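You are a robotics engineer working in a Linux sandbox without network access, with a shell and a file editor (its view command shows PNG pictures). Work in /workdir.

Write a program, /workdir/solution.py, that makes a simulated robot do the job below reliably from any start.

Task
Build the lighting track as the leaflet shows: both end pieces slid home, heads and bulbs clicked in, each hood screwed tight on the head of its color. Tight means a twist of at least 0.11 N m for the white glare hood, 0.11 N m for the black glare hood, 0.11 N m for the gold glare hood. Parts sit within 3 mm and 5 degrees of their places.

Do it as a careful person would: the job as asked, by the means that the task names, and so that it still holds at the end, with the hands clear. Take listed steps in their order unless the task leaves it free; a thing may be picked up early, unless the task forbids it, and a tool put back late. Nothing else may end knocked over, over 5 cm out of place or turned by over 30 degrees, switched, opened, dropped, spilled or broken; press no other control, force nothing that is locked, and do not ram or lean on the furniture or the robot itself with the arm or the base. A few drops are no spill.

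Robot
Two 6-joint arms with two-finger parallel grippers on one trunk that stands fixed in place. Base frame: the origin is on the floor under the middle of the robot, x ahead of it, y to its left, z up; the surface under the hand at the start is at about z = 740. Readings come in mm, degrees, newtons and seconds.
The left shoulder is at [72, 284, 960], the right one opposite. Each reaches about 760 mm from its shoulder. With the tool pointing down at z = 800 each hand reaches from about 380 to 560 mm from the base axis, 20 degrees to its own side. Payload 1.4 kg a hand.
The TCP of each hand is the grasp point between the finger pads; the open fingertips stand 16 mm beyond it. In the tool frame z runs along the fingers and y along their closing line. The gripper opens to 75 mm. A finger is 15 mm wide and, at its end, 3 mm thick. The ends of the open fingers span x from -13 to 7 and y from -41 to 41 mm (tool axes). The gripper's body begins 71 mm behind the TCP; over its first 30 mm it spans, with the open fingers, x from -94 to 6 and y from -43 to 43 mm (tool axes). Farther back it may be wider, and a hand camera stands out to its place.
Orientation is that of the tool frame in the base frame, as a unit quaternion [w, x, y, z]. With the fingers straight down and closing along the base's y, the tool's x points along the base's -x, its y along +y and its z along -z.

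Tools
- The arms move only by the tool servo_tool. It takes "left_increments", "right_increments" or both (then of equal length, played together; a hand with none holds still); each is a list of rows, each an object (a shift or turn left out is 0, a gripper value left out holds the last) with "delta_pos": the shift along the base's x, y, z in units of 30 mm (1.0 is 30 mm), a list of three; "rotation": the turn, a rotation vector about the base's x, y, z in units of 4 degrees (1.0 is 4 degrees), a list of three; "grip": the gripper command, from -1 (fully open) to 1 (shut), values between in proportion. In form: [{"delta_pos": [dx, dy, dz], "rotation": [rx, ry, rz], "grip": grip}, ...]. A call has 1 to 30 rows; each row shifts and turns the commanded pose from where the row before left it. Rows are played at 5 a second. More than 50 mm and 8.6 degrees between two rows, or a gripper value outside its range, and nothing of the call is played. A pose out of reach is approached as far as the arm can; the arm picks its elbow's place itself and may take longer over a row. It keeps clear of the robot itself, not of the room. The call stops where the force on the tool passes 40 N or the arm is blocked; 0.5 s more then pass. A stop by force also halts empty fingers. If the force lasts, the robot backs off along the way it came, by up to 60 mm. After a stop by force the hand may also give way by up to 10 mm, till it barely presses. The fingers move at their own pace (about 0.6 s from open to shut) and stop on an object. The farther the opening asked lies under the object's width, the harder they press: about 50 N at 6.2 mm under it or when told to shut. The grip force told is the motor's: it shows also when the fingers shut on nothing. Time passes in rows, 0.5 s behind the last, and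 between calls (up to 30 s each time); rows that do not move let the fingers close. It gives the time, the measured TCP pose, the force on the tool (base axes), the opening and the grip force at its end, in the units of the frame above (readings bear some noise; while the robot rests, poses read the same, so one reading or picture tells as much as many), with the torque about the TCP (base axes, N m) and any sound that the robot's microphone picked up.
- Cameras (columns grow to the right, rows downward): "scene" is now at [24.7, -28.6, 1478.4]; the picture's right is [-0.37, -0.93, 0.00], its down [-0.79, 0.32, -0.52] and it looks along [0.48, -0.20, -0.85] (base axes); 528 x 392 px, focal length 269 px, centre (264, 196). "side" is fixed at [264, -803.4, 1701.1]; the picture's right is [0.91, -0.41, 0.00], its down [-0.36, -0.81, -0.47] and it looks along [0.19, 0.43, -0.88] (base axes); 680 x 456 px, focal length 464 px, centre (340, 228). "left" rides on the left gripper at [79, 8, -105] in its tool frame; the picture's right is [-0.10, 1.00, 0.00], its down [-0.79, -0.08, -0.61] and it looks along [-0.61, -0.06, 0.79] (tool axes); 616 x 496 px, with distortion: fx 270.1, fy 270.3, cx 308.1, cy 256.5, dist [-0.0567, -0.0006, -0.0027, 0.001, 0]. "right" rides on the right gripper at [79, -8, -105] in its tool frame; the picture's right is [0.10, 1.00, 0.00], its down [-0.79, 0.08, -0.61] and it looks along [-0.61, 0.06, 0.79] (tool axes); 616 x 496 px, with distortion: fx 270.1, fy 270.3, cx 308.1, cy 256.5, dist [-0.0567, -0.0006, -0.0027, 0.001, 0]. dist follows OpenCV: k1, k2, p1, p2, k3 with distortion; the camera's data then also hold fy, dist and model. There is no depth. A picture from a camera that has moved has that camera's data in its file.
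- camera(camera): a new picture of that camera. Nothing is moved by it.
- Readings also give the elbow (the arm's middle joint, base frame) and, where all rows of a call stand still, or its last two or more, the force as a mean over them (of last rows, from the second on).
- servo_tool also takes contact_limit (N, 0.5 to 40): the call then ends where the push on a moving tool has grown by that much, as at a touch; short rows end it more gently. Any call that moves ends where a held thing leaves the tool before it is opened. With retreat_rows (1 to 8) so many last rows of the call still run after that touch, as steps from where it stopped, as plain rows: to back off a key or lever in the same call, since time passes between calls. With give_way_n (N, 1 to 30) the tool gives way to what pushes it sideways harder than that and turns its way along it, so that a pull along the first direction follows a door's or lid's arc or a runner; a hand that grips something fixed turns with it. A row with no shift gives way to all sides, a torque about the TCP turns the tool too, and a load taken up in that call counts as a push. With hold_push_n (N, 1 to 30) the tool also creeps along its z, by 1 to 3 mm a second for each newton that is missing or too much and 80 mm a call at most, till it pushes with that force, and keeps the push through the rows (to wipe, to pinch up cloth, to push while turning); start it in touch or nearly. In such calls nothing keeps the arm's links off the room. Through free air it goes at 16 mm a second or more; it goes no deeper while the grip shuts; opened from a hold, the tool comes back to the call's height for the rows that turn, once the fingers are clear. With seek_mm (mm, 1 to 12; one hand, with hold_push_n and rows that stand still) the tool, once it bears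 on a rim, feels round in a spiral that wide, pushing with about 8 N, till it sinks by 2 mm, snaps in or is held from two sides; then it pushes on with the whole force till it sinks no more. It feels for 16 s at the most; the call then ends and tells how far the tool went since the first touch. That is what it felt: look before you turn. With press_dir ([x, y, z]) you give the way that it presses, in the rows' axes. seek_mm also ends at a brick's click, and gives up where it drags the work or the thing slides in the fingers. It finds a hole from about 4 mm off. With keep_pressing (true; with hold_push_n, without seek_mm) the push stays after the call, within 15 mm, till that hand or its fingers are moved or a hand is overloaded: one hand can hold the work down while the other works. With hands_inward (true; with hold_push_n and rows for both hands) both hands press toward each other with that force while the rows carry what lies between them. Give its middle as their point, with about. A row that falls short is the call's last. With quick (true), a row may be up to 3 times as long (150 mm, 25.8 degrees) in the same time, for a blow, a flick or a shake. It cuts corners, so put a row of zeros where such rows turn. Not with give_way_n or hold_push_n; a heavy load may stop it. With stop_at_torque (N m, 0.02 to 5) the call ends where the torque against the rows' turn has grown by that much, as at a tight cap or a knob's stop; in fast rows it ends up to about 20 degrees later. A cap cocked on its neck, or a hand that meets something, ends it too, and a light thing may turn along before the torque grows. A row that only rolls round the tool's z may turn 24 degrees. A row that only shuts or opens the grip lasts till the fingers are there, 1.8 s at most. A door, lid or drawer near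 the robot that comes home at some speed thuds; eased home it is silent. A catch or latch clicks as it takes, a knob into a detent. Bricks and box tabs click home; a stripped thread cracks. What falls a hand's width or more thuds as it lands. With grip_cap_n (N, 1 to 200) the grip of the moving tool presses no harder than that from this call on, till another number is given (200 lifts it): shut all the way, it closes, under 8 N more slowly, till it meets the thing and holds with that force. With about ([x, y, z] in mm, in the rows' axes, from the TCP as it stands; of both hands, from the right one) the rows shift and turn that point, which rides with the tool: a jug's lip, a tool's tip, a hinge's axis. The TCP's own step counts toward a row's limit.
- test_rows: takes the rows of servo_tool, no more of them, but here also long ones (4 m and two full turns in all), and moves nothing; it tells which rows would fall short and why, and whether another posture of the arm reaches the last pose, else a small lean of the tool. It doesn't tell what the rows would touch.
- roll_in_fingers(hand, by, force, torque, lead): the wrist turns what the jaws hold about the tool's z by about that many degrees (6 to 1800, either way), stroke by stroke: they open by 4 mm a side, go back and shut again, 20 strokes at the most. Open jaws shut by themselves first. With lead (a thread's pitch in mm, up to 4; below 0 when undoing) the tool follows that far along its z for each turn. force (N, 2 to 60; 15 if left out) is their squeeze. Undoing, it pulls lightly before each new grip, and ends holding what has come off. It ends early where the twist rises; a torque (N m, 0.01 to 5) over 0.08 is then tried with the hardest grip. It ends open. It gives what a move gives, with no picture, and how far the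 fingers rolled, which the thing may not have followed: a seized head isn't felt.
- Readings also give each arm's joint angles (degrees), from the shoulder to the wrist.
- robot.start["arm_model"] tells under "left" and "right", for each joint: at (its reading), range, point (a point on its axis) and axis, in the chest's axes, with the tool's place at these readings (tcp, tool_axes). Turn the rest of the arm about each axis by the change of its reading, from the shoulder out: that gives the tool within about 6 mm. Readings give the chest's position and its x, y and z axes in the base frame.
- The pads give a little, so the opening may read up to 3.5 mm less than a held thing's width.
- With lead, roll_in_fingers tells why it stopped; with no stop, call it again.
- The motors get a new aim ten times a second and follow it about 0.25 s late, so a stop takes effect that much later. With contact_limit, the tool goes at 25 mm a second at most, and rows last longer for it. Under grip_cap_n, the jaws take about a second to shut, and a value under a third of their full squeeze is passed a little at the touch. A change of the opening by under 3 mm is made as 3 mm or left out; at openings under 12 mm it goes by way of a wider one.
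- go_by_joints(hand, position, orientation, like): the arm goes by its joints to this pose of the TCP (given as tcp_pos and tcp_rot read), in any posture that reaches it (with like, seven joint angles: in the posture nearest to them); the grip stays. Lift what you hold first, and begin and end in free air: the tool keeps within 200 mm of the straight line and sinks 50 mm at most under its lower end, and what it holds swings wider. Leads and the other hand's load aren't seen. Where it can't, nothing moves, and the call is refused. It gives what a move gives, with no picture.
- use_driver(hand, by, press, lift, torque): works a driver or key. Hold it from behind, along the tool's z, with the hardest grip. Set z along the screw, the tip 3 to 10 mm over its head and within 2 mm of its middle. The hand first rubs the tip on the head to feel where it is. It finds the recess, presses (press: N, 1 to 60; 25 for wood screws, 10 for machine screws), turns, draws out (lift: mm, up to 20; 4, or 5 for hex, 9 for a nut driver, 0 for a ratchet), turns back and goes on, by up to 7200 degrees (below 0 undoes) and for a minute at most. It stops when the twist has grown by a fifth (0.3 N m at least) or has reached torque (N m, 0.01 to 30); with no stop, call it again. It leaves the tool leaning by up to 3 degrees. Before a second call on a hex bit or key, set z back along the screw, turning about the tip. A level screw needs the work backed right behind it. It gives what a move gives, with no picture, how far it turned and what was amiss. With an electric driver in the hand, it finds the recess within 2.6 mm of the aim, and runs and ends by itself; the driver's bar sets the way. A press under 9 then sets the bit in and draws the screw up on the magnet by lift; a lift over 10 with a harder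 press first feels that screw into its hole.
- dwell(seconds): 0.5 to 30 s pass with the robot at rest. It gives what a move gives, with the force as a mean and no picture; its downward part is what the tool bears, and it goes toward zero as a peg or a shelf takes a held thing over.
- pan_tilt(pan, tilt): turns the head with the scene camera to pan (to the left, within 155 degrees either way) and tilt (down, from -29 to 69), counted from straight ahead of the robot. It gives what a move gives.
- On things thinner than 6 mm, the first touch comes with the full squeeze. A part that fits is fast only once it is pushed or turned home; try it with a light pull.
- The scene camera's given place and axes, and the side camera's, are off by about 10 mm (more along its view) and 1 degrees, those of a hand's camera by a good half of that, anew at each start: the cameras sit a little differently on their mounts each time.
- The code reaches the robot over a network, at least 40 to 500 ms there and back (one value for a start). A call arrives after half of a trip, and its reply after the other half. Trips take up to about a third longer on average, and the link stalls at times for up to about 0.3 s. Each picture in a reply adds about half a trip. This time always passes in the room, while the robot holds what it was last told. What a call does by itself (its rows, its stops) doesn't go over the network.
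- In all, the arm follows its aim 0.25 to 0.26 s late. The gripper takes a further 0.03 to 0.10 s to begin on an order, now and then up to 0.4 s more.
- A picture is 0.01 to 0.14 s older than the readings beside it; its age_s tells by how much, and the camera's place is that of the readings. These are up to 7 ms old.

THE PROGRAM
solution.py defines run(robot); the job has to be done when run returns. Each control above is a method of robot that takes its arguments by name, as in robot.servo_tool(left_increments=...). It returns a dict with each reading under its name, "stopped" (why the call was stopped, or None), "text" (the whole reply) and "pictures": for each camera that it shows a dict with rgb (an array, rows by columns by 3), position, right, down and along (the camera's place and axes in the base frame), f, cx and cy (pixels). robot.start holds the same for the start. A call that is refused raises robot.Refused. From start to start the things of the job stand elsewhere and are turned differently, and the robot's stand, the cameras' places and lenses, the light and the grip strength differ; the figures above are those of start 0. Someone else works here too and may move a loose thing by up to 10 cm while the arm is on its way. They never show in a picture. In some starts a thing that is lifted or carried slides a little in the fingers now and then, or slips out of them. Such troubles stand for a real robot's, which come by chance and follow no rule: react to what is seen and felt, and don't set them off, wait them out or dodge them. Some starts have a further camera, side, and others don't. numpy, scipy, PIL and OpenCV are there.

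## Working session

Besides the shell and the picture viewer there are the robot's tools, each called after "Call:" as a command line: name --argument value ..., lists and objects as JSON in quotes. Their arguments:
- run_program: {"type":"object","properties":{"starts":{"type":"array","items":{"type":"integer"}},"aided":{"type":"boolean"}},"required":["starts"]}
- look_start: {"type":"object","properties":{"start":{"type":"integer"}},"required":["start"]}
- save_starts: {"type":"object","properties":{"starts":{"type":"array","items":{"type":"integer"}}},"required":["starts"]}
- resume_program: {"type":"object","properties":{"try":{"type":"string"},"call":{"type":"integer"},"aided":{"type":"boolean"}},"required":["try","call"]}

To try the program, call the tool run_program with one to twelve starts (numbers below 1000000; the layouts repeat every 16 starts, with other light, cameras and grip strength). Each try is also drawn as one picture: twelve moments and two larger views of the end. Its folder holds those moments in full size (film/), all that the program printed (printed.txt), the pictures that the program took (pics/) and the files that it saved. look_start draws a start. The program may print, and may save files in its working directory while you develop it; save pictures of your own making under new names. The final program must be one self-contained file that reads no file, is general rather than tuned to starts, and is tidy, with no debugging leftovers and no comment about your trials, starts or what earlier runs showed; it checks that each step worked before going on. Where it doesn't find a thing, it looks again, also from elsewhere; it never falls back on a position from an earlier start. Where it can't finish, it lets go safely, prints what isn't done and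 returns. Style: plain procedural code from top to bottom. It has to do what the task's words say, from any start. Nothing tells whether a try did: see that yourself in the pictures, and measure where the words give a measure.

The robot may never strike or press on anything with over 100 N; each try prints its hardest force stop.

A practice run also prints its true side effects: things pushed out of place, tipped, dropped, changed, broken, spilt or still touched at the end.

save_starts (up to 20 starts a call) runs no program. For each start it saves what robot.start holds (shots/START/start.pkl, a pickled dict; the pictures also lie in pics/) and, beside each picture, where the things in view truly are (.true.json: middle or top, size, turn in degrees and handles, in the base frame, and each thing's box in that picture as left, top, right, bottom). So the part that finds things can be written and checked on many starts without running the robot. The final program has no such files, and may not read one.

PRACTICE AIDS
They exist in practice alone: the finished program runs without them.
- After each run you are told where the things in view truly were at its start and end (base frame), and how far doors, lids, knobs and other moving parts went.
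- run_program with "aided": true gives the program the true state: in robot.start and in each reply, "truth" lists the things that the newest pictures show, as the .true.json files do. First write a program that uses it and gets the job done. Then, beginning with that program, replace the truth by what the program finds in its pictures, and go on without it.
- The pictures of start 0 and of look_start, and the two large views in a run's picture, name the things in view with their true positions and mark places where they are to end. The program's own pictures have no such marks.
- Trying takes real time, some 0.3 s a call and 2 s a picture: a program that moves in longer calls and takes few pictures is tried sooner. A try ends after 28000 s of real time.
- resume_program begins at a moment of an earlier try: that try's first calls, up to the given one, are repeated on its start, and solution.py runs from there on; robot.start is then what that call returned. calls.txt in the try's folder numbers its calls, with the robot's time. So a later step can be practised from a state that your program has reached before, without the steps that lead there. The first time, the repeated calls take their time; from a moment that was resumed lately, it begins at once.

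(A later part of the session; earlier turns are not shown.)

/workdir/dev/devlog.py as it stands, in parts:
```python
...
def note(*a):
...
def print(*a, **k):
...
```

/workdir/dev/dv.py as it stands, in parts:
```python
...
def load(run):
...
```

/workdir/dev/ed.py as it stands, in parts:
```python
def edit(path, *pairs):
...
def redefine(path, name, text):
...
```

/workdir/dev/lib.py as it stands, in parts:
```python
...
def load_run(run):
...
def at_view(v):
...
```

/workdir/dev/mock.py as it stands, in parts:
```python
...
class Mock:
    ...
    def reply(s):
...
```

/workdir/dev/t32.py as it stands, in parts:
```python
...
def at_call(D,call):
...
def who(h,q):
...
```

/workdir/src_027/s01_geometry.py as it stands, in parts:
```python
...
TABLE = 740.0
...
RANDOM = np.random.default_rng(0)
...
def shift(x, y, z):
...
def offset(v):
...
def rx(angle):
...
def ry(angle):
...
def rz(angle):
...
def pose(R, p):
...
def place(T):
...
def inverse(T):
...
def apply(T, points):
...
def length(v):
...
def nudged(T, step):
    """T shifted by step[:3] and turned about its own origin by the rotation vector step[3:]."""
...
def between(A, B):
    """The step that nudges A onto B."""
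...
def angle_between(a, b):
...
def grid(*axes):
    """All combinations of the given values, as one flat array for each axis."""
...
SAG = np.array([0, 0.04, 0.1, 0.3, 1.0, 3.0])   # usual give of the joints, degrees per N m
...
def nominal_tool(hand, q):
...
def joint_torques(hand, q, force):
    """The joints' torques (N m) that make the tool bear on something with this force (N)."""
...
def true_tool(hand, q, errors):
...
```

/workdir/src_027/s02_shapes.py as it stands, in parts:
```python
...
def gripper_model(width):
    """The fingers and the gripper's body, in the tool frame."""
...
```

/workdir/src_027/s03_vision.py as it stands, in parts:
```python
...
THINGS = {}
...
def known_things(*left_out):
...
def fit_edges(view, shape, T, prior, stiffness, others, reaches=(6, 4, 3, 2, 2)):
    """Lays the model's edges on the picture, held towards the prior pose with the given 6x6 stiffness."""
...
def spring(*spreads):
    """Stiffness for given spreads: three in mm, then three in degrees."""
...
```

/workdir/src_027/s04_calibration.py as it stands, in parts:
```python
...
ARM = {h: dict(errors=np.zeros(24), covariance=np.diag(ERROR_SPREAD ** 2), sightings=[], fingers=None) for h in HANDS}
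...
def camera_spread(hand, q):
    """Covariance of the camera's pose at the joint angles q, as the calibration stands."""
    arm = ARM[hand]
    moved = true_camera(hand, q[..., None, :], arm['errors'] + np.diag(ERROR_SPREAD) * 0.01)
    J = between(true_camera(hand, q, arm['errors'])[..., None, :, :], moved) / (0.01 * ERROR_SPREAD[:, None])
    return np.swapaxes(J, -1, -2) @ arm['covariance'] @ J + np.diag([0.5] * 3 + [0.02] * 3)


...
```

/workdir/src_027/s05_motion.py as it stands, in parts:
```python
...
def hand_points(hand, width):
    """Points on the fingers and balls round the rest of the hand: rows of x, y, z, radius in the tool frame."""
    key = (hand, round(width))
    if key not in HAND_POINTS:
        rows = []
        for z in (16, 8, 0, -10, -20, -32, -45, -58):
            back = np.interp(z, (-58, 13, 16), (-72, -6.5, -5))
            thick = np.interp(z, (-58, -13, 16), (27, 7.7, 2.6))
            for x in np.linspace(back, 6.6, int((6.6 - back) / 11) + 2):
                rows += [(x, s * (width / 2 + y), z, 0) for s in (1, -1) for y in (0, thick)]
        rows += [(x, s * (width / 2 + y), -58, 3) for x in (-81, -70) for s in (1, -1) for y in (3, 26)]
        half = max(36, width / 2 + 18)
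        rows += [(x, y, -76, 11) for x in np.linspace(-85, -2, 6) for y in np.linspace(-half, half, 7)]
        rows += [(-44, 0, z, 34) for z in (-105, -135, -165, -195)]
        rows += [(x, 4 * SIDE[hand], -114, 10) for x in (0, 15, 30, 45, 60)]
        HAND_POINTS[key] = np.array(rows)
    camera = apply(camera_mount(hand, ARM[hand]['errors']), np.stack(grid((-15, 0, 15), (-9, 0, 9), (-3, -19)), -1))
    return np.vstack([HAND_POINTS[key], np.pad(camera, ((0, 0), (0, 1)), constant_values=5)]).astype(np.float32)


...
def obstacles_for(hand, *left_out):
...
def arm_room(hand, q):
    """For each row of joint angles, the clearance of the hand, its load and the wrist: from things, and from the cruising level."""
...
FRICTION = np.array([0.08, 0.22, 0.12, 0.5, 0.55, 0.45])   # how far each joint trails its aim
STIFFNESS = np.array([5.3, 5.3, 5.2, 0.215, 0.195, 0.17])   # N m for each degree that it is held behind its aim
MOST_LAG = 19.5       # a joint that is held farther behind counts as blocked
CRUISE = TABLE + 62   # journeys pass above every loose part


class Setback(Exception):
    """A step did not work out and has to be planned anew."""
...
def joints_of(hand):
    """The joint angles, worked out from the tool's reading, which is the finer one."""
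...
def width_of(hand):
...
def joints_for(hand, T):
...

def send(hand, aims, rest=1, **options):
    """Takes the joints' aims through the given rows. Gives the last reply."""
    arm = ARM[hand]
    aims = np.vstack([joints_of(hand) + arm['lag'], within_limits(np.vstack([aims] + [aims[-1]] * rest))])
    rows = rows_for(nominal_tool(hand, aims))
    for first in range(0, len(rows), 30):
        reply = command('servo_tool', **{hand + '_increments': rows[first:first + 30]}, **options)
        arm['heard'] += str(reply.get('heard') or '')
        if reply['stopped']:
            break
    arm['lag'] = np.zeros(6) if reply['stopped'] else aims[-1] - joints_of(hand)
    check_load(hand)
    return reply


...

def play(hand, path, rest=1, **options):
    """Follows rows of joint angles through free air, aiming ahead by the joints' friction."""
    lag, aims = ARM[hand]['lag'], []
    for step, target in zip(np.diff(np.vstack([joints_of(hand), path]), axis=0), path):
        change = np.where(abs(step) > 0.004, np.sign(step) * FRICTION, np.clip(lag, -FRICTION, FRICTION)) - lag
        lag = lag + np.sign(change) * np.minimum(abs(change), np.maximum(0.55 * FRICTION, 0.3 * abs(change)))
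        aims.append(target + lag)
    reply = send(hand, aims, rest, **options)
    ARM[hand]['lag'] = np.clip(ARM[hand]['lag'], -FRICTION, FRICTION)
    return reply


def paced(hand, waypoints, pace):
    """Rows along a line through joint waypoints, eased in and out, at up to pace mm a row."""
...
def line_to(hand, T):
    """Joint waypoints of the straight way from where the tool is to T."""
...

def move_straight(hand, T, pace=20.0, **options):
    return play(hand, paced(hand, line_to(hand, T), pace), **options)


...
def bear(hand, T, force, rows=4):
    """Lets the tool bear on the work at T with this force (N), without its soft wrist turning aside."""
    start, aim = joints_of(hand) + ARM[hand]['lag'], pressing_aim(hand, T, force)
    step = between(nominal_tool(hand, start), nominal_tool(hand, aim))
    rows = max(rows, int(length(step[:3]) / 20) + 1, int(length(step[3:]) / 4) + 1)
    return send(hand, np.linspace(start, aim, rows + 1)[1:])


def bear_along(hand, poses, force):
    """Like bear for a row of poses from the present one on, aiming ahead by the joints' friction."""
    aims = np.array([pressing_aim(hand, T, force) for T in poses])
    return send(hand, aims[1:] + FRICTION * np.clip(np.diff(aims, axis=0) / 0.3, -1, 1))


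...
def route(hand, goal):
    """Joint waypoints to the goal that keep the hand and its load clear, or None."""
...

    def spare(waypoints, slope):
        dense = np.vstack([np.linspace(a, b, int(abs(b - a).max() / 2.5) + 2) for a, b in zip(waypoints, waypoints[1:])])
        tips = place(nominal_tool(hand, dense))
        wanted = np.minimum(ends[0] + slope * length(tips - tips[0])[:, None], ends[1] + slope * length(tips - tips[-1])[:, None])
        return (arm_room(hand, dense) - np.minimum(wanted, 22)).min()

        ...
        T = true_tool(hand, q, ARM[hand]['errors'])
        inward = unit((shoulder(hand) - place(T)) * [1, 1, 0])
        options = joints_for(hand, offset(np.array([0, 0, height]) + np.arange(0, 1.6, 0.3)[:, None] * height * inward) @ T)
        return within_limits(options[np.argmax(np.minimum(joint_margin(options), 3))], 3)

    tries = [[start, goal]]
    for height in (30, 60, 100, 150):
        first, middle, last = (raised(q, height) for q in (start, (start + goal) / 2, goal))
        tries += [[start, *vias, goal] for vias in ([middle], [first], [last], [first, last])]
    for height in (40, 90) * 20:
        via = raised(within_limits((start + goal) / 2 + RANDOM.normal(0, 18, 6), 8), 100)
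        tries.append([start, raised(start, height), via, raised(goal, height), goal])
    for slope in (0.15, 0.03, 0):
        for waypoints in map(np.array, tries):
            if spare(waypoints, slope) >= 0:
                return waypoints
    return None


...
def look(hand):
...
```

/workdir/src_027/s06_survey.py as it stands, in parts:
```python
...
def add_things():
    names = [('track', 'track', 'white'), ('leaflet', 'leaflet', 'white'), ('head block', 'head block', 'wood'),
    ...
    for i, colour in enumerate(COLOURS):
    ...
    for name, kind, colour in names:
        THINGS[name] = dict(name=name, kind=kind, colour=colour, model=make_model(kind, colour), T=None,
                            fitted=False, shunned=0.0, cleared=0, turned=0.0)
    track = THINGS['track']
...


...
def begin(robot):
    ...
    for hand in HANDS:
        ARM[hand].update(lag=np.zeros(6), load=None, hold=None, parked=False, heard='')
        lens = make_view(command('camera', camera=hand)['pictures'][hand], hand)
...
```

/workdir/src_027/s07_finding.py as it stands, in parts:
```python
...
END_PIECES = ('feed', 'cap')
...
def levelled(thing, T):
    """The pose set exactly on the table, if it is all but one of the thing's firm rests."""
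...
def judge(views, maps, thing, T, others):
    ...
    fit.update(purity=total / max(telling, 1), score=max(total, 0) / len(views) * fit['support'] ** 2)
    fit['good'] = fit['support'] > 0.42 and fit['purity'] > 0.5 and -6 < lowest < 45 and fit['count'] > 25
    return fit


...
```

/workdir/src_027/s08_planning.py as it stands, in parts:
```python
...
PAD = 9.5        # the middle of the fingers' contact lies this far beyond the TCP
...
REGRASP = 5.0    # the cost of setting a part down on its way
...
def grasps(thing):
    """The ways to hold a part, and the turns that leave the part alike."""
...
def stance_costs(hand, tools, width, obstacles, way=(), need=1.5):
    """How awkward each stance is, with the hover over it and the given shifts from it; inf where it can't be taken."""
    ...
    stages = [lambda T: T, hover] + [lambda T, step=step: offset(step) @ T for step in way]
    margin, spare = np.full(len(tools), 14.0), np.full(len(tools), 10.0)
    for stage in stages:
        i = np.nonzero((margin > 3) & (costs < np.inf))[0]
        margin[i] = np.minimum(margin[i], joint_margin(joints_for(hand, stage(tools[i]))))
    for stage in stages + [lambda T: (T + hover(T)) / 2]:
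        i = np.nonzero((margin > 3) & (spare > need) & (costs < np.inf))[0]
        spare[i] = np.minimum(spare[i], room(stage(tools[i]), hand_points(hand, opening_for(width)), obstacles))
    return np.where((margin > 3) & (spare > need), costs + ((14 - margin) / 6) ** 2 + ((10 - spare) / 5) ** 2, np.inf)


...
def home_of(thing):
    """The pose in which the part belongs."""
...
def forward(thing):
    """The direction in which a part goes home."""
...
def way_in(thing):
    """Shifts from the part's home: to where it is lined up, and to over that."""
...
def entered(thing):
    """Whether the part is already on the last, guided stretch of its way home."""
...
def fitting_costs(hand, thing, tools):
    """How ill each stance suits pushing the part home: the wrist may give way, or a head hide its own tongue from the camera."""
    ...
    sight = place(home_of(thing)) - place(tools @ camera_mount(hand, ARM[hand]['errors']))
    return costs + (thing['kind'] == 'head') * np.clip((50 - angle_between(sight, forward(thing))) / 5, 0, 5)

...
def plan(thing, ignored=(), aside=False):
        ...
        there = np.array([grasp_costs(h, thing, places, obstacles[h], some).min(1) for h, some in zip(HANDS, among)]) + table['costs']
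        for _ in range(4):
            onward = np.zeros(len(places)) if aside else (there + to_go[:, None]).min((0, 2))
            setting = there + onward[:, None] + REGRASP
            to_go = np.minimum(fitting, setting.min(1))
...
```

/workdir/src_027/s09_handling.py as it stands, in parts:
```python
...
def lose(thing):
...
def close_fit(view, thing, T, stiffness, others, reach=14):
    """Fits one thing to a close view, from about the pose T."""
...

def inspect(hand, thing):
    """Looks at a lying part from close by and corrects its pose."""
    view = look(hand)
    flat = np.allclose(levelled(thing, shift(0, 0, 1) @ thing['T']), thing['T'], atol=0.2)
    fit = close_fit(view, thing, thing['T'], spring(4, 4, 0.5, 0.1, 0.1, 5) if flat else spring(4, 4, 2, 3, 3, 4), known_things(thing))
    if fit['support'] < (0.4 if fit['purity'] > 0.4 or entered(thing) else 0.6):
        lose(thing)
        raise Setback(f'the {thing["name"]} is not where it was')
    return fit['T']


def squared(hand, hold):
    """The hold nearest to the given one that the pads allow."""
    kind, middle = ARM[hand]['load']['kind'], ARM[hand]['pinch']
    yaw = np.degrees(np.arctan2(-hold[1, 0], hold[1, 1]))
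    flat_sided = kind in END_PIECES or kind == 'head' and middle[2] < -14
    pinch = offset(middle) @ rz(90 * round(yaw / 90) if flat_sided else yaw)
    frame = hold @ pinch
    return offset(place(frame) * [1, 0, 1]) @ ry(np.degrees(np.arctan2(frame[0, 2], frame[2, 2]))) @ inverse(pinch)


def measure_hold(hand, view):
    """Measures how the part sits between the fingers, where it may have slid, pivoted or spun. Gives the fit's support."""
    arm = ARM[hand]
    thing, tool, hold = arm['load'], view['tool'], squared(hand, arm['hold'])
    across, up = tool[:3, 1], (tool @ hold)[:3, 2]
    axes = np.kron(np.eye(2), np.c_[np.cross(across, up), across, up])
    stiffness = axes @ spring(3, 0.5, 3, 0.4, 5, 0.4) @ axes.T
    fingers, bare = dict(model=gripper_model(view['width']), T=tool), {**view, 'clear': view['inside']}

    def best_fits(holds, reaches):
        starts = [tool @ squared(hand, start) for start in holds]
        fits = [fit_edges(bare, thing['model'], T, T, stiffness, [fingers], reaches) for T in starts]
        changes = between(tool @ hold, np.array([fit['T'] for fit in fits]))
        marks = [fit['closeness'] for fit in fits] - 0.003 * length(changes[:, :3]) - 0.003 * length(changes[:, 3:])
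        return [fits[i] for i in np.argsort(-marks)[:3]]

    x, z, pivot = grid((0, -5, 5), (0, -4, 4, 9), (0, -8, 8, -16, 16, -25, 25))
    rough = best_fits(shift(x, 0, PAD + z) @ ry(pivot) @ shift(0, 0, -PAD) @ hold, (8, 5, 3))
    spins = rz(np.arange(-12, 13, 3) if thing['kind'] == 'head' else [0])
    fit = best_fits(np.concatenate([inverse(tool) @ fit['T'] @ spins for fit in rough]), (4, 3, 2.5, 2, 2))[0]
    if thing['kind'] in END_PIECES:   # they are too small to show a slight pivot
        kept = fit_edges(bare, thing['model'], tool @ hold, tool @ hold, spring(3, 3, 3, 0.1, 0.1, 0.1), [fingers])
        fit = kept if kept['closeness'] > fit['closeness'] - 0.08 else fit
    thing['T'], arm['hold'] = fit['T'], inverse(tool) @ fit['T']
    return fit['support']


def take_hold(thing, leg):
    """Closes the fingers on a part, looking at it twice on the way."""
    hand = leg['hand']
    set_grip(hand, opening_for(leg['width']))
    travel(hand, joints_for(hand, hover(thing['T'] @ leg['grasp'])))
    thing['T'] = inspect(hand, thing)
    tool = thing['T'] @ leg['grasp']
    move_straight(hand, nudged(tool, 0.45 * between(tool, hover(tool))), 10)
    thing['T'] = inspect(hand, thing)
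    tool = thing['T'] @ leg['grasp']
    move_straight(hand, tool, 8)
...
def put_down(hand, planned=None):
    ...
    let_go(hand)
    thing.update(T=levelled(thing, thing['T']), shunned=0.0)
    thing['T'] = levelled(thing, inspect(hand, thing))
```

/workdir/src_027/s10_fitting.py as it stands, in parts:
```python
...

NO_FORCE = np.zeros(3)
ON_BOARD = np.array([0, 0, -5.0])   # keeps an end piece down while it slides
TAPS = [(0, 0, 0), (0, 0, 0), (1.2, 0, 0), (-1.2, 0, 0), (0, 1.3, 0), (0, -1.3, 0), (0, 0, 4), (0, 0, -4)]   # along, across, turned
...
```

```bash
cd /workdir; export OMP_NUM_THREADS=1; cat > dev/t51.py <<'EOF'
exec(open('/workdir/dev/t32.py').read().split("if __name__")[0])
D=load_run('027_start2'); at_call(D,288); h='right'; thing=ARM[h]['load']
v=[v for v in D['views'] if v['call']==288][0]; measure_hold(h,v)
way, homes = way_in(thing), home_of(thing) @ grasps(thing)['alike']
tools = homes @ inverse(ARM[h]['hold'])
costs = stance_costs(h, tools, width_of(h), obstacles_for(h, thing), way, need=-1) + fitting_costs(h, thing, tools)
print(costs); home=homes[costs.argmin()]
goal=joints_for(h, offset(way[1]) @ home @ inverse(ARM[h]['hold'])); start=joints_of(h)
print(start,goal,arm_room(h,np.array([start,goal])),who(h,start),who(h,goal))
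dense=np.linspace(start,goal,15); print(arm_room(h,dense).T); print(place(nominal_tool(h,dense)).T.round())
print(route(h,goal))
print({n:place(t['T']).round() for n,t in THINGS.items()})
EOF
python dev/t51.py
```

```text
[1.91  inf]
[ 16.29  71.98  34.72  75.82  58.19 106.75] [ 38.85  17.94 125.02 -13.41 120.65  24.5 ] [[12.59 -7.36]
 [27.43 -2.57]] [] []
[[ 12.59   5.74  -2.01  -0.84  -3.36  -6.98  -6.15  -7.86  -7.57  -7.42  -6.02  -2.86   5.2   15.42  27.43]
 [ -7.36 -11.49 -14.76 -17.63 -24.63 -30.58 -36.15 -40.31 -42.21 -41.64 -38.52 -32.86 -24.8  -14.58  -2.57]]
[[531. 528. 524. 521. 517. 513. 509. 504. 499. 494. 487. 480. 471. 462. 451.]
 [-34. -28. -24. -21. -19. -18. -19. -21. -24. -29. -35. -42. -51. -62. -74.]
 [835. 832. 830. 828. 827. 827. 828. 830. 833. 837. 843. 850. 858. 867. 877.]]
None
{'track': array([453., -78., 740.]), 'leaflet': array([786.,  47., 873.]), 'head block': array([553., 193., 751.]), 'bulb block': array([ 610., -195.,  751.]), 'power feed': array([453., 132., 765.]), 'end cap': array([ 453., -271.,  765.]), 'white head': array([453.,  32., 806.]), 'bulb 1': array([ 282., -214.,  766.]), 'white hood': array([ 658., -379.,  763.]), 'black head': array([524., -12., 823.]), 'bulb 2': array([ 680., -245.,  759.]), 'black hood': array([ 533., -430.,  763.]), 'gold head': array([593., 294., 776.]), 'bulb 3': array([ 582., -531.,  766.]), 'gold hood': array([ 321., -577.,  763.])}
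```

```bash
cd /workdir; export OMP_NUM_THREADS=1; python dev/t47.py 027_start9 112 149 "power feed" | cut -c1-150; python dev/t47.py 027_start7 245 272 "end cap" | cut -c1-150; python dev/t27.py 027_start1 513 518 | cut -c1-200; cat dev/e12.py
```

```text
112 ser [407, 603, 802] y-90 t2 [ 6  7 -1]  
113 cam [407, 603, 802] y-90 t2    hold 0.86
114 ser [410, 603, 770] y-90 t1 [ 0 -1  2]  
115 ser [409, 601, 766] y-90 t1 [6 7 0]  
116 ser [414, 605, 771] y-90 t0 [-4 -4  0]  
117 ser [414, 603, 769] y-90 t1 [-7 -7  1]  
118 ser [412, 601, 767] y-90 t1 [0 0 0]  
119 cam [412, 601, 767] y-90 t1    hold 0.9
120 ser [411, 601, 766] y-90 t1 [ 5  4 -2]  
121 ser [412, 603, 768] y-90 t1 [ 6  6 -2]  
122 ser [410, 601, 768] y-90 t1 [ 7  7 -1]  
123 ser [411, 602, 769] y-90 t1 [3 4 0]  
124 ser [412, 603, 770] y-90 t1 [-4 -5 -1]  
125 cam [412, 603, 770] y-90 t1    hold 0.86 ck powerfeed_lined 316.5
126 ser [408, 598, 765] y-91 t1 [5 7 5]  
127 ser [408, 596, 766] y-91 t3 [-6  2  7]   slide 3 [-2.7 12.7  2.2  3.4 -0.  -1.2]
128 ser [409, 596, 766] y-91 t3 [-2  7  7]   slide 4 [-2.  13.4  2.8  3.6  0.1 -1.5]
129 ser [409, 596, 766] y-91 t3 [-2  8  9]   slide 5 [-2.  13.5  2.5  3.7  0.1 -1.4]
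130 ser [409, 596, 766] y-91 t3 [-2 11  9]   slide 7 [-1.6 13.7  2.5  4.   0.2 -1.5]
131 ser [413, 601, 768] y-91 t2 [-6 -6  2]  
132 ser [413, 601, 771] y-91 t0 [-6 -7  0]  
133 cam [413, 601, 771] y-91 t0    hold 0.86
134 ser [409, 597, 765] y-91 t1 [3 6 7]  
135 ser [409, 596, 766] y-91 t3 [-3  4 10]   slide 3 [-0.9 11.   1.8  3.4 -0.2 -1.5]
136 ser [409, 596, 766] y-91 t2 [-5  4 10]   slide 4 [ 0.3 12.8  2.3  3.4  0.3 -1.7]
137 ser [409, 596, 766] y-91 t2 [-3  6 10]   slide 5 [-0.4 12.3  2.   3.4  0.1 -1.6]
138 ser [409, 596, 766] y-91 t2 [-3  6 10]   slide 7 [-0.4 12.7  2.1  3.6  0.2 -1.7]
139 ser [411, 603, 766] y-90 t2 [1 1 1]  
140 ser [410, 603, 769] y-90 t1 [-6 -7  0]  
141 cam [410, 603, 769] y-90 t1    hold 0.86
142 ser [407, 599, 765] y-90 t1 [4 6 8]  
143 ser [407, 596, 766] y-91 t2 [-6  1  9]   slide 3 [-1.6 13.   2.2  2.8 -0.3 -1.2]
144 ser [407, 596, 766] y-91 t2 [ 2 10 12]   slide 4 [-1.4 13.5  2.6  3.1 -0.2 -1.2]
145 ser [407, 596, 766] y-91 t2 [-3  4  9]   slide 5 [-1.7 13.2  2.3  3.2 -0.3 -1.2]
146 ser [407, 596, 766] y-91 t2 [ 1 13 12]   slide 7 [-2.6 12.5  2.1  3.5 -0.1 -1.2]
147 ser [412, 602, 768] y-91 t2 [2 0 0]  
148 ser [410, 603, 769] y-90 t1 [-7 -7  0]  
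149 cam [410, 603, 769] y-90 t1    hold 0.86 setback Trying again: the power feed does not enter the track.
245 ser [465, 1, 772] y-90 t1 [ 2 -1  0]  
246 ser [461, 5, 766] y-90 t2 [ 9 -8 -1]  
247 ser [460, 6, 769] y-90 t2 [ 4 -3 -2]  
248 cam [460, 6, 769] y-90 t2    hold 0.79 ck endcap_lined 488.9
249 ser [456, 10, 765] y-90 t1 [ 4 -5  5]  
250 ser [457, 11, 765] y-89 t2 [  4 -10   4]   slide 3 [ -2.8 -13.5   1.7  -3.6   0.5   1.5]
251 ser [457, 11, 765] y-89 t2 [  3 -11   4]   slide 4 [ -5.3 -11.6   0.1  -3.8   0.6   1.5]
252 ser [458, 11, 765] y-89 t2 [  4 -12   5]   slide 5 [ -3.7 -13.6   1.1  -3.9   1.    1.5]
253 ser [458, 11, 765] y-89 t2 [-8 -4  2]   slide 7 [ -2.3 -15.1   1.8  -4.3   1.    1.4]
254 ser [467, 5, 771] y-90 t1 [-3  3  0]  
255 ser [466, 5, 775] y-90 t1 [-7  7  0]  
256 cam [466, 5, 775] y-90 t1    hold 0.89
257 ser [458, 11, 765] y-90 t1 [ 5 -3 10]  
258 ser [458, 11, 765] y-90 t1 [ 2 -8 11]   slide 3 [  0.1 -12.5   1.7  -2.9  -0.6   0.8]
259 ser [458, 11, 765] y-90 t1 [ 2 -8 10]   slide 4 [ -1.7 -11.7   0.8  -3.   -0.3   0.8]
260 ser [458, 11, 765] y-90 t1 [-6 -2  7]   slide 5 [ -1.  -13.    1.7  -3.3  -0.2   0.7]
261 ser [458, 11, 765] y-90 t1 [  2 -12  12]   slide 7 [ -0.6 -13.5   1.8  -3.4  -0.1   0.6]
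262 ser [460, 5, 766] y-90 t0 [-7  7  1]  
263 ser [460, 4, 769] y-90 t2 [-8  8  1]  
264 cam [460, 4, 769] y-90 t2    hold 0.83
265 ser [457, 7, 765] y-90 t1 [ 3 -5 12]  
266 ser [458, 10, 765] y-91 t1 [ 3 -8 11]   slide 3 [  0.1 -13.    1.6  -2.6   0.3  -0.1]
267 ser [459, 11, 765] y-90 t1 [-7 -2 11]   slide 4 [  1.1 -13.1   2.3  -3.1   0.5   0.2]
268 ser [459, 11, 765] y-90 t1 [-2 -8 12]   slide 5 [  0.1 -12.1   0.6  -3.1   0.5   0.3]
269 ser [459, 11, 765] y-90 t1 [-5 -8 12]   slide 7 [ -1.  -12.2  -0.1  -3.2   0.6   0.6]
270 ser [460, 9, 765] y-90 t1 [-8  6  4]  
271 ser [459, 6, 766] y-90 t3 [-6  8  2]  
272 cam [459, 6, 766] y-90 t3    hold 0.73 setback Trying again: the end cap does not enter the track.
513 l 3 q [ 22.8  62.   35.   74.6  54.9 -65.6] tool [523.2  31.5 880.5] cmd [ 1.9 -0.3  1.6 -1.1 -0.2 -9.8] F [ 8. -4.  5.]  
514 l 5 q [ 22.9  68.4  20.5  82.5  54.9 -65.1] tool [528.5  28.  888.7] cmd [ 14.2 -10.3  15.3  -2.2  -1.9   0.9] F [ 5. -2. -3.]  pop
515 l 1 q [ 22.8  68.3  20.8  81.7  54.9 -65.1] tool [531.2  27.8 888.6] cmd [0 0 0 0 0 0] F [ 6. -3. -1.]  
516 l 23 q [ 35.6  57.3  42.3  70.1 119.8  69.2] tool [515.4  23.8 886.6] cmd [-15.6   1.4 -11.3  10.9   1.5 129.5] F [-8.  8. -1.]  
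517 l 6 q [ 35.7  58.9  40.1  72.1 120.4  70.1] tool [514.8  25.  882.8] cmd [-0.3  1.9 -4.5  1.2  0.8  0.3] F [-3.  3.  1.]  
518 l 1 q [ 35.7  59.1  40.2  72.6 120.7  70.2] tool [513.3  27.4 880.5] cmd [0 0 0 0 0 0] F [ 3. -2.  2.]  
{'left': array([ 0.2, -0.2,  0.1, -3.5,  1.7, -2. ]), 'right': array([ 0.2, -0.4,  0.1,  2. ,  0.8, -0.1])}
def run(robot):
    X = restore(robot, '/workdir/runs/020_start10/ck_whitehood.pkl'); hand = X['hand']
    try:
        for name in ('bulb 1', 'bulb 2', 'bulb 3'): THINGS[name]['T'] = home_of(THINGS[name])
        fit(hand, THINGS['white hood'])
        for name in STEPS[-3:]: install(THINGS[name])
        clear_hands()
    finally:
        save_log()
```

```bash
cd /workdir; export OMP_NUM_THREADS=1; python - <<'EOF'
import pickle,glob,collections,re
C=collections.Counter(); H=collections.Counter()
for f in sorted(glob.glob('runs/02[67]_*/log.pkl')):
    D=pickle.load(open(f,'rb'))
    for n,kw,r in D['log']:
        if r.get('stopped'): C[re.sub(r'[\d.]+','#',str(r['stopped']))]+=1
        if r.get('heard'): H[str(r['heard'])]+=1
print(C,H)
EOF
python dev/t47.py 027_start12 66 100 "power feed" | cut -c1-150; python dev/t27.py 027_start1 508 513 | cut -c1-200
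```

```text
Counter({'stopped in row # (left hand): the force on the tool passed its limit at # N (the readings are from after the stop); the commanded pose is now the measured one': 5, 'stopped in row # (right hand): the force on the tool passed its limit at # N (the readings are from after the stop); the commanded pose is now the measured one': 3, 'stopped in row # (right hand): the held thing left the tool; the commanded pose is now the measured one': 2, 'stopped in row # (left hand): the held thing left the tool; the commanded pose is now the measured one': 1, 'stopped in row # (right hand): the arm was blocked; the commanded pose is now the measured one': 1}) Counter({'snap': 80, 'pop': 2, 'thud': 1})
66 ser [227, 446, 753] y-47 t0 [0 0 2]  
67 ser [227, 446, 753] y-47 t0 [ 0  0 -2]  
68 cam [227, 446, 753] y-47 t0    leg power feed left 15.23 True 42.7
69 ser [227, 446, 753] y-47 t0 [-2 -3  0]  
70 ser [270, 380, 753] y-46 t0 [-1  0  1]  
71 cam [270, 380, 753] y-46 t0    setback Trying again: the power feed is not where it was.
72 ser [270, 380, 753] y-46 t0 [-3  0  3]  
73 ser [270, 380, 753] y-46 t0 [-2  0  2]  
74 ser [270, 380, 753] y-46 t0 [ 2  1 -4]  
75 ser [270, 380, 753] y-46 t0 [ 0 -1 -3]  
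76 ser [270, 380, 753] y-46 t0 [ 0  0 -3]  
77 cam [270, 380, 753] y-46 t0   
78 ser [270, 380, 753] y-46 t0 [-4 -1 -1]  
79 cam [270, 380, 753] y-46 t0    leg power feed left 17.65 True 35.0
80 ser [270, 380, 753] y-46 t0 [ 1  1 -1]  
81 ser [270, 380, 753] y-46 t0 [-1  0  2]  
82 cam [270, 380, 753] y-46 t0   
83 ser [270, 380, 753] y-46 t0 [-3 -1  3]  
84 cam [270, 380, 753] y-46 t0   
85 ser [270, 380, 753] y-46 t0 [ 1 -4 11]  
86 ser [270, 380, 753] y-46 t0 [-3 -6 15]   setback Trying again: the hand has met something.
87 ser [270, 380, 753] y-46 t0 [-1 -6 10]  
88 ser [270, 380, 753] y-46 t0 [ 0 -6 12]  
89 ser [270, 380, 753] y-46 t0 [ 2  2 -3]   leg power feed left 19.14 True 0.01
90 ser [270, 380, 753] y-46 t0 [ 1  0 -2]  
91 ser [270, 380, 753] y-46 t0 [ 2 -1 -2]  
92 cam [270, 380, 753] y-46 t0   
93 ser [270, 380, 753] y-46 t0 [0 0 2]  
94 cam [270, 380, 753] y-46 t0   
95 ser [270, 380, 753] y-46 t0 [ 0 -1  3]  
96 ser [270, 380, 753] y-46 t0 [ 0  0 -3]  
97 ser [270, 380, 753] y-46 t0 [-2 -1  0]  
98 ser [270, 380, 807] y-46 t0 [ 1  0 -3]  
99 cam [269, 380, 807] y-46 t0    hold 0.79
100 ser [255, 465, 808] y88 t2 [0 0 2]  
508 l 7 q [ 35.5  58.9  40.6  71.5 120.4  69.7] tool [515.8  26.5 881. ] cmd [ 3.9 -3.5  5.6 -1.2 -1.  -0.8] F [ 6. -5. -0.]  
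509 l 1 q [ 35.6  58.8  40.6  71.3 120.4  69.7] tool [516.2  25.7 881.8] cmd [0 0 0 0 0 0] F [ 4. -3. -0.]  
510 l 8 q [ 32.2  42.5  72.4  37.6 103.3  26.1] tool [516.9  29.3 880.7] cmd [ -6.6   3.7  -6.9  -3.4   1.5 -40.9] F [ 6. -5.  2.]  
511 l 8 q [ 27.1  41.2  75.1  33.9  78.2 -11.7] tool [518.7  31.4 879.9] cmd [ -2.4   6.   -3.   -3.4   1.3 -39.5] F [-5.  2.  0.]  
512 l 8 q [ 23.3  54.   50.5  60.9  57.7 -54. ] tool [522.3  31.6 880.2] cmd [  5.9   1.5   5.4  -4.7  -0.3 -39.2] F [-9.  1.  0.]  
513 l 3 q [ 22.8  62.   35.   74.6  54.9 -65.6] tool [523.2  31.5 880.5] cmd [ 1.9 -0.3  1.6 -1.1 -0.2 -9.8] F [ 8. -4.  5.]  
{'left': array([ 0.2, -0.2,  0.1, -3.5,  1.7, -2. ]), 'right': array([ 0.2, -0.4,  0.1,  2. ,  0.8, -0.1])}
```

```bash
cd /workdir; export OMP_NUM_THREADS=1; cat > dev/t52.py <<'EOF'
exec(open('/workdir/dev/lib.py').read())
# end pieces: support of each way up in inspection views
for run in sys.argv[1:]:
    D=load_run(run); V=D['views']; legs=[n for n in D['notes'] if n[1]=='leg' and n[2] in('power feed','end cap')][:7]
    for n in legs:
        for v in [v for v in V if n[0]<v['call']<n[0]+9 and not v['load']][:2]:
            at_view(v); th=THINGS[n[2]]
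            if th['T'] is None or th['T'][2,3]>760: continue
            out=[]
            for r in (0,180,90,-90):
                T=th['T']@rx(r); T[2,3]+=TABLE-apply(T,th['model']['hull'])[:,2].min()
                f=close_fit(v,th,T,spring(4,4,.5,.1,.1,5),known_things(th)); out.append(f"{f['support']:.2f}/{f['closeness']:.2f}")
            print(run[4:],v['call'],n[2],'up %.0f'%th['T'][2,2],*out)
EOF
python dev/t52.py 027_start12 027_start1 027_start2 027_start3 027_start4 027_start5 027_start10
```

```text
start12 71 power feed up -1 0.13/0.09 0.11/0.08 0.09/0.07 0.10/0.07
start12 82 power feed up -1 0.91/0.73 0.92/0.72 0.39/0.35 0.42/0.39
start12 84 power feed up -1 0.88/0.66 0.92/0.75 0.49/0.41 0.45/0.37
start12 92 power feed up -1 0.73/0.59 0.94/0.77 0.21/0.11 0.20/0.11
start12 94 power feed up -1 0.72/0.64 0.95/0.86 0.11/0.11 0.11/0.11
start12 110 power feed up -1 0.75/0.61 0.95/0.75 0.14/0.10 0.13/0.10
start12 112 power feed up -1 0.71/0.58 0.96/0.83 0.13/0.10 0.13/0.11
start12 126 power feed up -1 0.77/0.61 0.96/0.75 0.14/0.09 0.13/0.09
start12 128 power feed up -1 0.70/0.56 0.96/0.80 0.11/0.11 0.11/0.11
start12 143 power feed up -1 0.76/0.59 0.96/0.75 0.13/0.11 0.13/0.11
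start12 145 power feed up -1 0.81/0.64 0.96/0.83 0.22/0.13 0.20/0.13
start12 159 power feed up -1 0.76/0.61 0.96/0.76 0.34/0.28 0.32/0.26
start12 161 power feed up -1 0.81/0.67 0.96/0.83 0.22/0.14 0.22/0.14
start1 43 power feed up 1 1.00/0.81 0.76/0.59 0.37/0.22 0.37/0.22
start1 45 power feed up 1 0.99/0.82 0.84/0.66 0.27/0.25 0.27/0.25
start1 92 power feed up 1 0.92/0.74 0.77/0.63 0.32/0.26 0.28/0.23
start1 94 power feed up 1 0.93/0.74 0.75/0.60 0.25/0.14 0.33/0.19
start1 124 end cap up 1 0.87/0.69 0.70/0.43 0.26/0.17 0.25/0.17
start1 126 end cap up 1 0.87/0.71 0.63/0.46 0.23/0.14 0.25/0.15
start2 62 power feed up 1 0.97/0.76 0.81/0.62 0.27/0.13 0.26/0.17
start2 64 power feed up 1 0.97/0.79 0.78/0.57 0.20/0.14 0.24/0.17
start2 96 end cap up 1 0.86/0.70 0.69/0.53 0.26/0.19 0.25/0.18
start2 98 end cap up 1 0.90/0.78 0.73/0.62 0.29/0.21 0.30/0.24
start3 43 power feed up 1 0.95/0.78 0.72/0.62 0.21/0.12 0.21/0.12
start3 45 power feed up 1 0.96/0.81 0.79/0.65 0.30/0.19 0.30/0.18
start3 77 end cap up 1 0.84/0.69 0.73/0.50 0.29/0.18 0.32/0.21
start3 79 end cap up 1 0.84/0.68 0.61/0.43 0.27/0.16 0.33/0.19
start4 41 power feed up 1 0.90/0.71 0.91/0.73 0.56/0.34 0.52/0.35
start4 43 power feed up 1 0.92/0.74 0.92/0.78 0.42/0.24 0.44/0.35
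start4 59 power feed up 1 0.90/0.67 0.68/0.55 0.22/0.17 0.25/0.18
start4 61 power feed up 1 0.93/0.68 0.62/0.49 0.17/0.11 0.17/0.11
start4 107 end cap up 1 0.91/0.77 0.66/0.48 0.29/0.20 0.28/0.19
start4 109 end cap up 1 0.92/0.79 0.65/0.51 0.31/0.19 0.33/0.22
start5 58 power feed up 1 0.79/0.50 0.73/0.58 0.28/0.17 0.31/0.17
start5 60 power feed up 1 0.83/0.65 0.79/0.57 0.36/0.27 0.37/0.24
start5 116 power feed up 1 0.76/0.57 0.75/0.52 0.22/0.18 0.39/0.22
start5 118 power feed up 1 0.79/0.63 0.69/0.52 0.26/0.19 0.24/0.18
start5 152 end cap up 1 0.91/0.69 0.70/0.46 0.35/0.24 0.37/0.26
start5 154 end cap up 1 0.81/0.64 0.62/0.52 0.14/0.14 0.14/0.14
start10 42 power feed up 1 0.87/0.68 0.74/0.52 0.43/0.38 0.47/0.38
start10 44 power feed up 1 0.91/0.73 0.67/0.53 0.42/0.37 0.46/0.37
start10 81 end cap up 1 0.87/0.66 0.71/0.37 0.31/0.19 0.28/0.15
start10 83 end cap up 1 0.85/0.63 0.60/0.43 0.34/0.23 0.34/0.22
```

```bash
cd /workdir; export OMP_NUM_THREADS=1; cat > /tmp/p1.py <<'EOF'
exec(open('/workdir/dev/ed.py').read())
# ---- motion
edit('s05', """for x in (-81, -70) for s in (1, -1) for y in (3, 26)]
""", """for x in (-81, -70) for s in (1, -1) for y in (3, 26)]
        rows += [(-97, s * (width / 2 + y), -55, 3) for s in (1, -1) for y in (14, 27)]
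""",
"""def send(hand, aims, rest=1, **options):
    \"\"\"Takes the joints' aims through the given rows. Gives the last reply.\"\"\"
    arm = ARM[hand]
""", """def send(hand, aims, force, rest=1):
    \"\"\"Takes the joints' aims through the given rows, which are meant to bring about the force. Gives the last reply.\"\"\"
    arm = ARM[hand]
    arm['force'] = force
""",
"rows[first:first + 30]}, **options)", "rows[first:first + 30]})",
"def play(hand, path, rest=1, **options):", "def play(hand, path, rest=1):",
"    reply = send(hand, aims, rest, **options)\n", "    reply = send(hand, aims, NO_FORCE, rest)\n",
"""def move_straight(hand, T, pace=20.0, **options):
    return play(hand, paced(hand, line_to(hand, T), pace), **options)""",
"""def move_straight(hand, T, pace):
    if play(hand, paced(hand, line_to(hand, T), pace))['stopped']:
        raise Setback('the hand has met something')""",
"np.linspace(start, aim, rows + 1)[1:])", "np.linspace(start, aim, rows + 1)[1:], force)",
"""/ 0.3, -1, 1))
""", """/ 0.3, -1, 1), force)
""",
"""    arm = ARM[hand]
    torques = STIFFNESS * (arm['lag'] - np.clip(arm['lag'], -FRICTION, FRICTION))
    return true_tool(hand, joints_of(hand) - (SAG + arm['errors'][12:18]) * torques, arm['errors'])""",
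"""    arm, q = ARM[hand], joints_of(hand)
    most = 1.5 * abs(joint_torques(hand, q, arm['force'])) + 2
    torques = np.clip(STIFFNESS * (arm['lag'] - np.clip(arm['lag'], -FRICTION, FRICTION)), -most, most)
    return true_tool(hand, q - (SAG + arm['errors'][12:18]) * torques, arm['errors'])""",
"""CRUISE = TABLE + 62   # journeys pass above every loose part
""", """CRUISE = TABLE + 62   # journeys pass above every loose part
NO_FORCE = np.zeros(3)
""",
"for vias in ([middle], [first], [last], [first, last])]", "for vias in ([middle], [first], [last], [first, last], [first, middle, last])]",
"""    def spare(waypoints, slope):""", """    def spare(waypoints, slope, enough):""",
"np.minimum(wanted, 22)).min()", "np.minimum(wanted, enough)).min()",
"""    for slope in (0.15, 0.03, 0):
        for waypoints in map(np.array, tries):
            if spare(waypoints, slope) >= 0:""", """    for slope, enough in ((0.15, 22), (0.03, 22), (0, 22), (0, (8, -25))):
        for waypoints in map(np.array, tries):
            if spare(waypoints, slope, enough) >= 0:""")
edit('s06', "ARM[hand].update(lag=np.zeros(6), load", "ARM[hand].update(lag=np.zeros(6), force=NO_FORCE, load",
     "fitted=False, shunned=0.0, cleared=0, turned=0.0)", "fitted=False, shunned=0.0, cleared=0, turned=0.0, lain=[])")
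edit('s10', "NO_FORCE = np.zeros(3)\n", "")
# ---- finding: the usual rest is the likelier
edit('s07', """    fit['good'] = fit['support'] > 0.42""", """    if thing['kind'] in END_PIECES and fit['T'][2, 2] < -0.9:   # they look much the same upside down, but seldom lie so
        fit['score'] *= 0.7
    fit['good'] = fit['support'] > 0.42""")
# ---- planning
edit('s08', "np.clip((50 - angle_between(sight, forward(thing))) / 5, 0, 5)", "np.clip((48 - angle_between(sight, forward(thing))) / 2, 0, 14)",
"""        for _ in range(4):
            onward""", """        stale = sum(8 * (length(between(T, places) / [30, 30, 30, 25, 25, 25]) < 1) for T in thing['lain']) + np.zeros(len(places))
        for _ in range(4):
            onward""",
"setting = there + onward[:, None] + REGRASP", "setting = there + (onward + stale)[:, None] + REGRASP")
# ---- handling
redefine('s09', 'inspect', '''
def inspect(hand, thing):
    """Looks at a lying part from close by and corrects its pose."""
    view, T, others = look(hand), thing['T'], known_things(thing)
    flat = np.allclose(levelled(thing, shift(0, 0, 1) @ T), T, atol=0.2)
    stiffness = spring(4, 4, 0.5, 0.1, 0.1, 5) if flat else spring(4, 4, 2, 3, 3, 4)
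    fit = close_fit(view, thing, T, stiffness, others)
    if flat and thing['kind'] in END_PIECES and abs(T[2, 2]) > 0.9:   # these look much the same upside down
        turned_over = close_fit(view, thing, fit['T'] @ rx(180), stiffness, others)
        fit = max(fit, turned_over, key=lambda f: f['support'] + 0.06 * f['T'][2, 2])
    if fit['support'] < 0.6 and not entered(thing):
        starts = nudged(T, RANDOM.normal(0, 8, (16, 6)) * [0, 0, 0, 1, 1, 1])
        wider = max((close_fit(view, thing, start, spring(6, 6, 4, 8, 8, 8), others, 24) for start in starts), key=lambda f: f['support'])
        if wider['support'] > max(fit['support'] + 0.12, 0.6):
            fit = {**wider, 'T': levelled(thing, wider['T'])}
    note('inspect', thing['name'], fit['support'], fit['purity'], between(T, fit['T']))
    if fit['support'] < (0.4 if fit['purity'] > 0.4 or entered(thing) else 0.6):
        lose(thing)
        raise Setback(f'the {thing["name"]} is not where it was')
    return fit['T']
''')
redefine('s09', 'measure_hold', '''
def measure_hold(hand, view):
    """Measures how the part sits between the fingers, where it may have slid, pivoted or spun. Gives the fit's support."""
    arm = ARM[hand]
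    thing, tool, hold = arm['load'], view['tool'], squared(hand, arm['hold'])
    across, up = tool[:3, 1], (tool @ hold)[:3, 2]
    axes = np.kron(np.eye(2), np.c_[np.cross(across, up), across, up])
    stiffness = axes @ spring(3, 0.5, 3, 0.4, 5, 0.4) @ axes.T
    thing['T'] = tool @ hold
    covers = [dict(model=gripper_model(view['width']), T=tool)] + [thing['base']] * (thing['base']['T'] is not None and entered(thing))
    bare = {**view, 'clear': view['inside']}

    def best_fits(holds, reaches):
        starts = [tool @ squared(hand, start) for start in holds]
        fits = [fit_edges(bare, thing['model'], T, T, stiffness, covers, reaches) for T in starts]
        changes = between(tool @ hold, np.array([fit['T'] for fit in fits]))
        marks = [fit['closeness'] for fit in fits] - 0.003 * length(changes[:, :3]) - 0.003 * length(changes[:, 3:])
        return [fits[i] for i in np.argsort(-marks)[:3]]

    def best_slide(x, z, pivot):
        rough = best_fits(shift(x, 0, PAD + z) @ ry(pivot) @ shift(0, 0, -PAD) @ hold, (8, 5, 3))
        spins = rz(np.arange(-12, 13, 3) if thing['kind'] == 'head' else [0])
        return best_fits(np.concatenate([inverse(tool) @ fit['T'] @ spins for fit in rough]), (4, 3, 2.5, 2, 2))[0]

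    fit = best_slide(*grid((0, -5, 5), (0, -4, 4, 9), (0, -8, 8, -16, 16, -25, 25)))
    if fit['support'] < 0.55:
        wider = best_slide(*grid(np.arange(-18, 19, 6), np.arange(-6, 25, 6), np.arange(-40, 41, 10)))
        fit = wider if wider['support'] > fit['support'] + 0.15 else fit
    if thing['kind'] in END_PIECES:   # they are too small to show a slight pivot
        kept = fit_edges(bare, thing['model'], tool @ hold, tool @ hold, spring(3, 3, 3, 0.1, 0.1, 0.1), covers)
        fit = kept if kept['closeness'] > fit['closeness'] - 0.08 else fit
    thing['T'], arm['hold'] = fit['T'], inverse(tool) @ fit['T']
    return fit['support']
''')
edit('s09', """    tool = thing['T'] @ leg['grasp']
    move_straight(hand, nudged(tool, 0.45""", """    tool = thing['T'] @ leg['grasp']
    if not entered(thing) and stance_costs(hand, tool[None], leg['width'], obstacles_for(hand, thing), need=-1.5)[0] == np.inf:
        raise Setback(f'the {thing["name"]} cannot be taken as planned')
    move_straight(hand, nudged(tool, 0.45""",
"""    thing.update(T=levelled(thing, thing['T']), shunned=0.0)
""", """    thing.update(T=levelled(thing, thing['T']), shunned=0.0, lain=thing['lain'] + [rest])
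""")
edit('s08', "(margin > 3) & (costs < np.inf))[0]\n        margin", "(margin > leeway) & (costs < np.inf))[0]\n        margin",
 "np.nonzero((margin > 3) & (spare > need)", "np.nonzero((margin > leeway) & (spare > need)",
 "np.where((margin > 3) & (spare > need)", "np.where((margin > leeway) & (spare > need)",
 "    margin, spare = np.full(len(tools), 14.0), np.full(len(tools), 10.0)\n", "    margin, spare, leeway = np.full(len(tools), 14.0), np.full(len(tools), 10.0), 1.5 + need\n")
EOF
python /tmp/p1.py; grep -n "move_straight(" src/*.py | cut -c1-150
```

```text
src/s05_motion.py:196:def move_straight(hand, T, pace):
src/s05_motion.py:210:        move_straight(hand, T, 5)
src/s09_handling.py:93:    move_straight(hand, nudged(tool, 0.45 * between(tool, hover(tool))), 10)
src/s09_handling.py:96:    move_straight(hand, tool, 8)
src/s09_handling.py:115:                return move_straight(hand, T, 10)
src/s09_handling.py:162:        move_straight(hand, offset(way[0]) @ tool, 8)
src/s09_handling.py:196:    move_straight(hand, shift(0, 0, 6) @ tool, 12)
src/s09_handling.py:197:    move_straight(hand, tool, 3)
src/s10_fitting.py:47:        move_straight(hand, offset(way_in(thing)[0]) @ tool, 5)
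```

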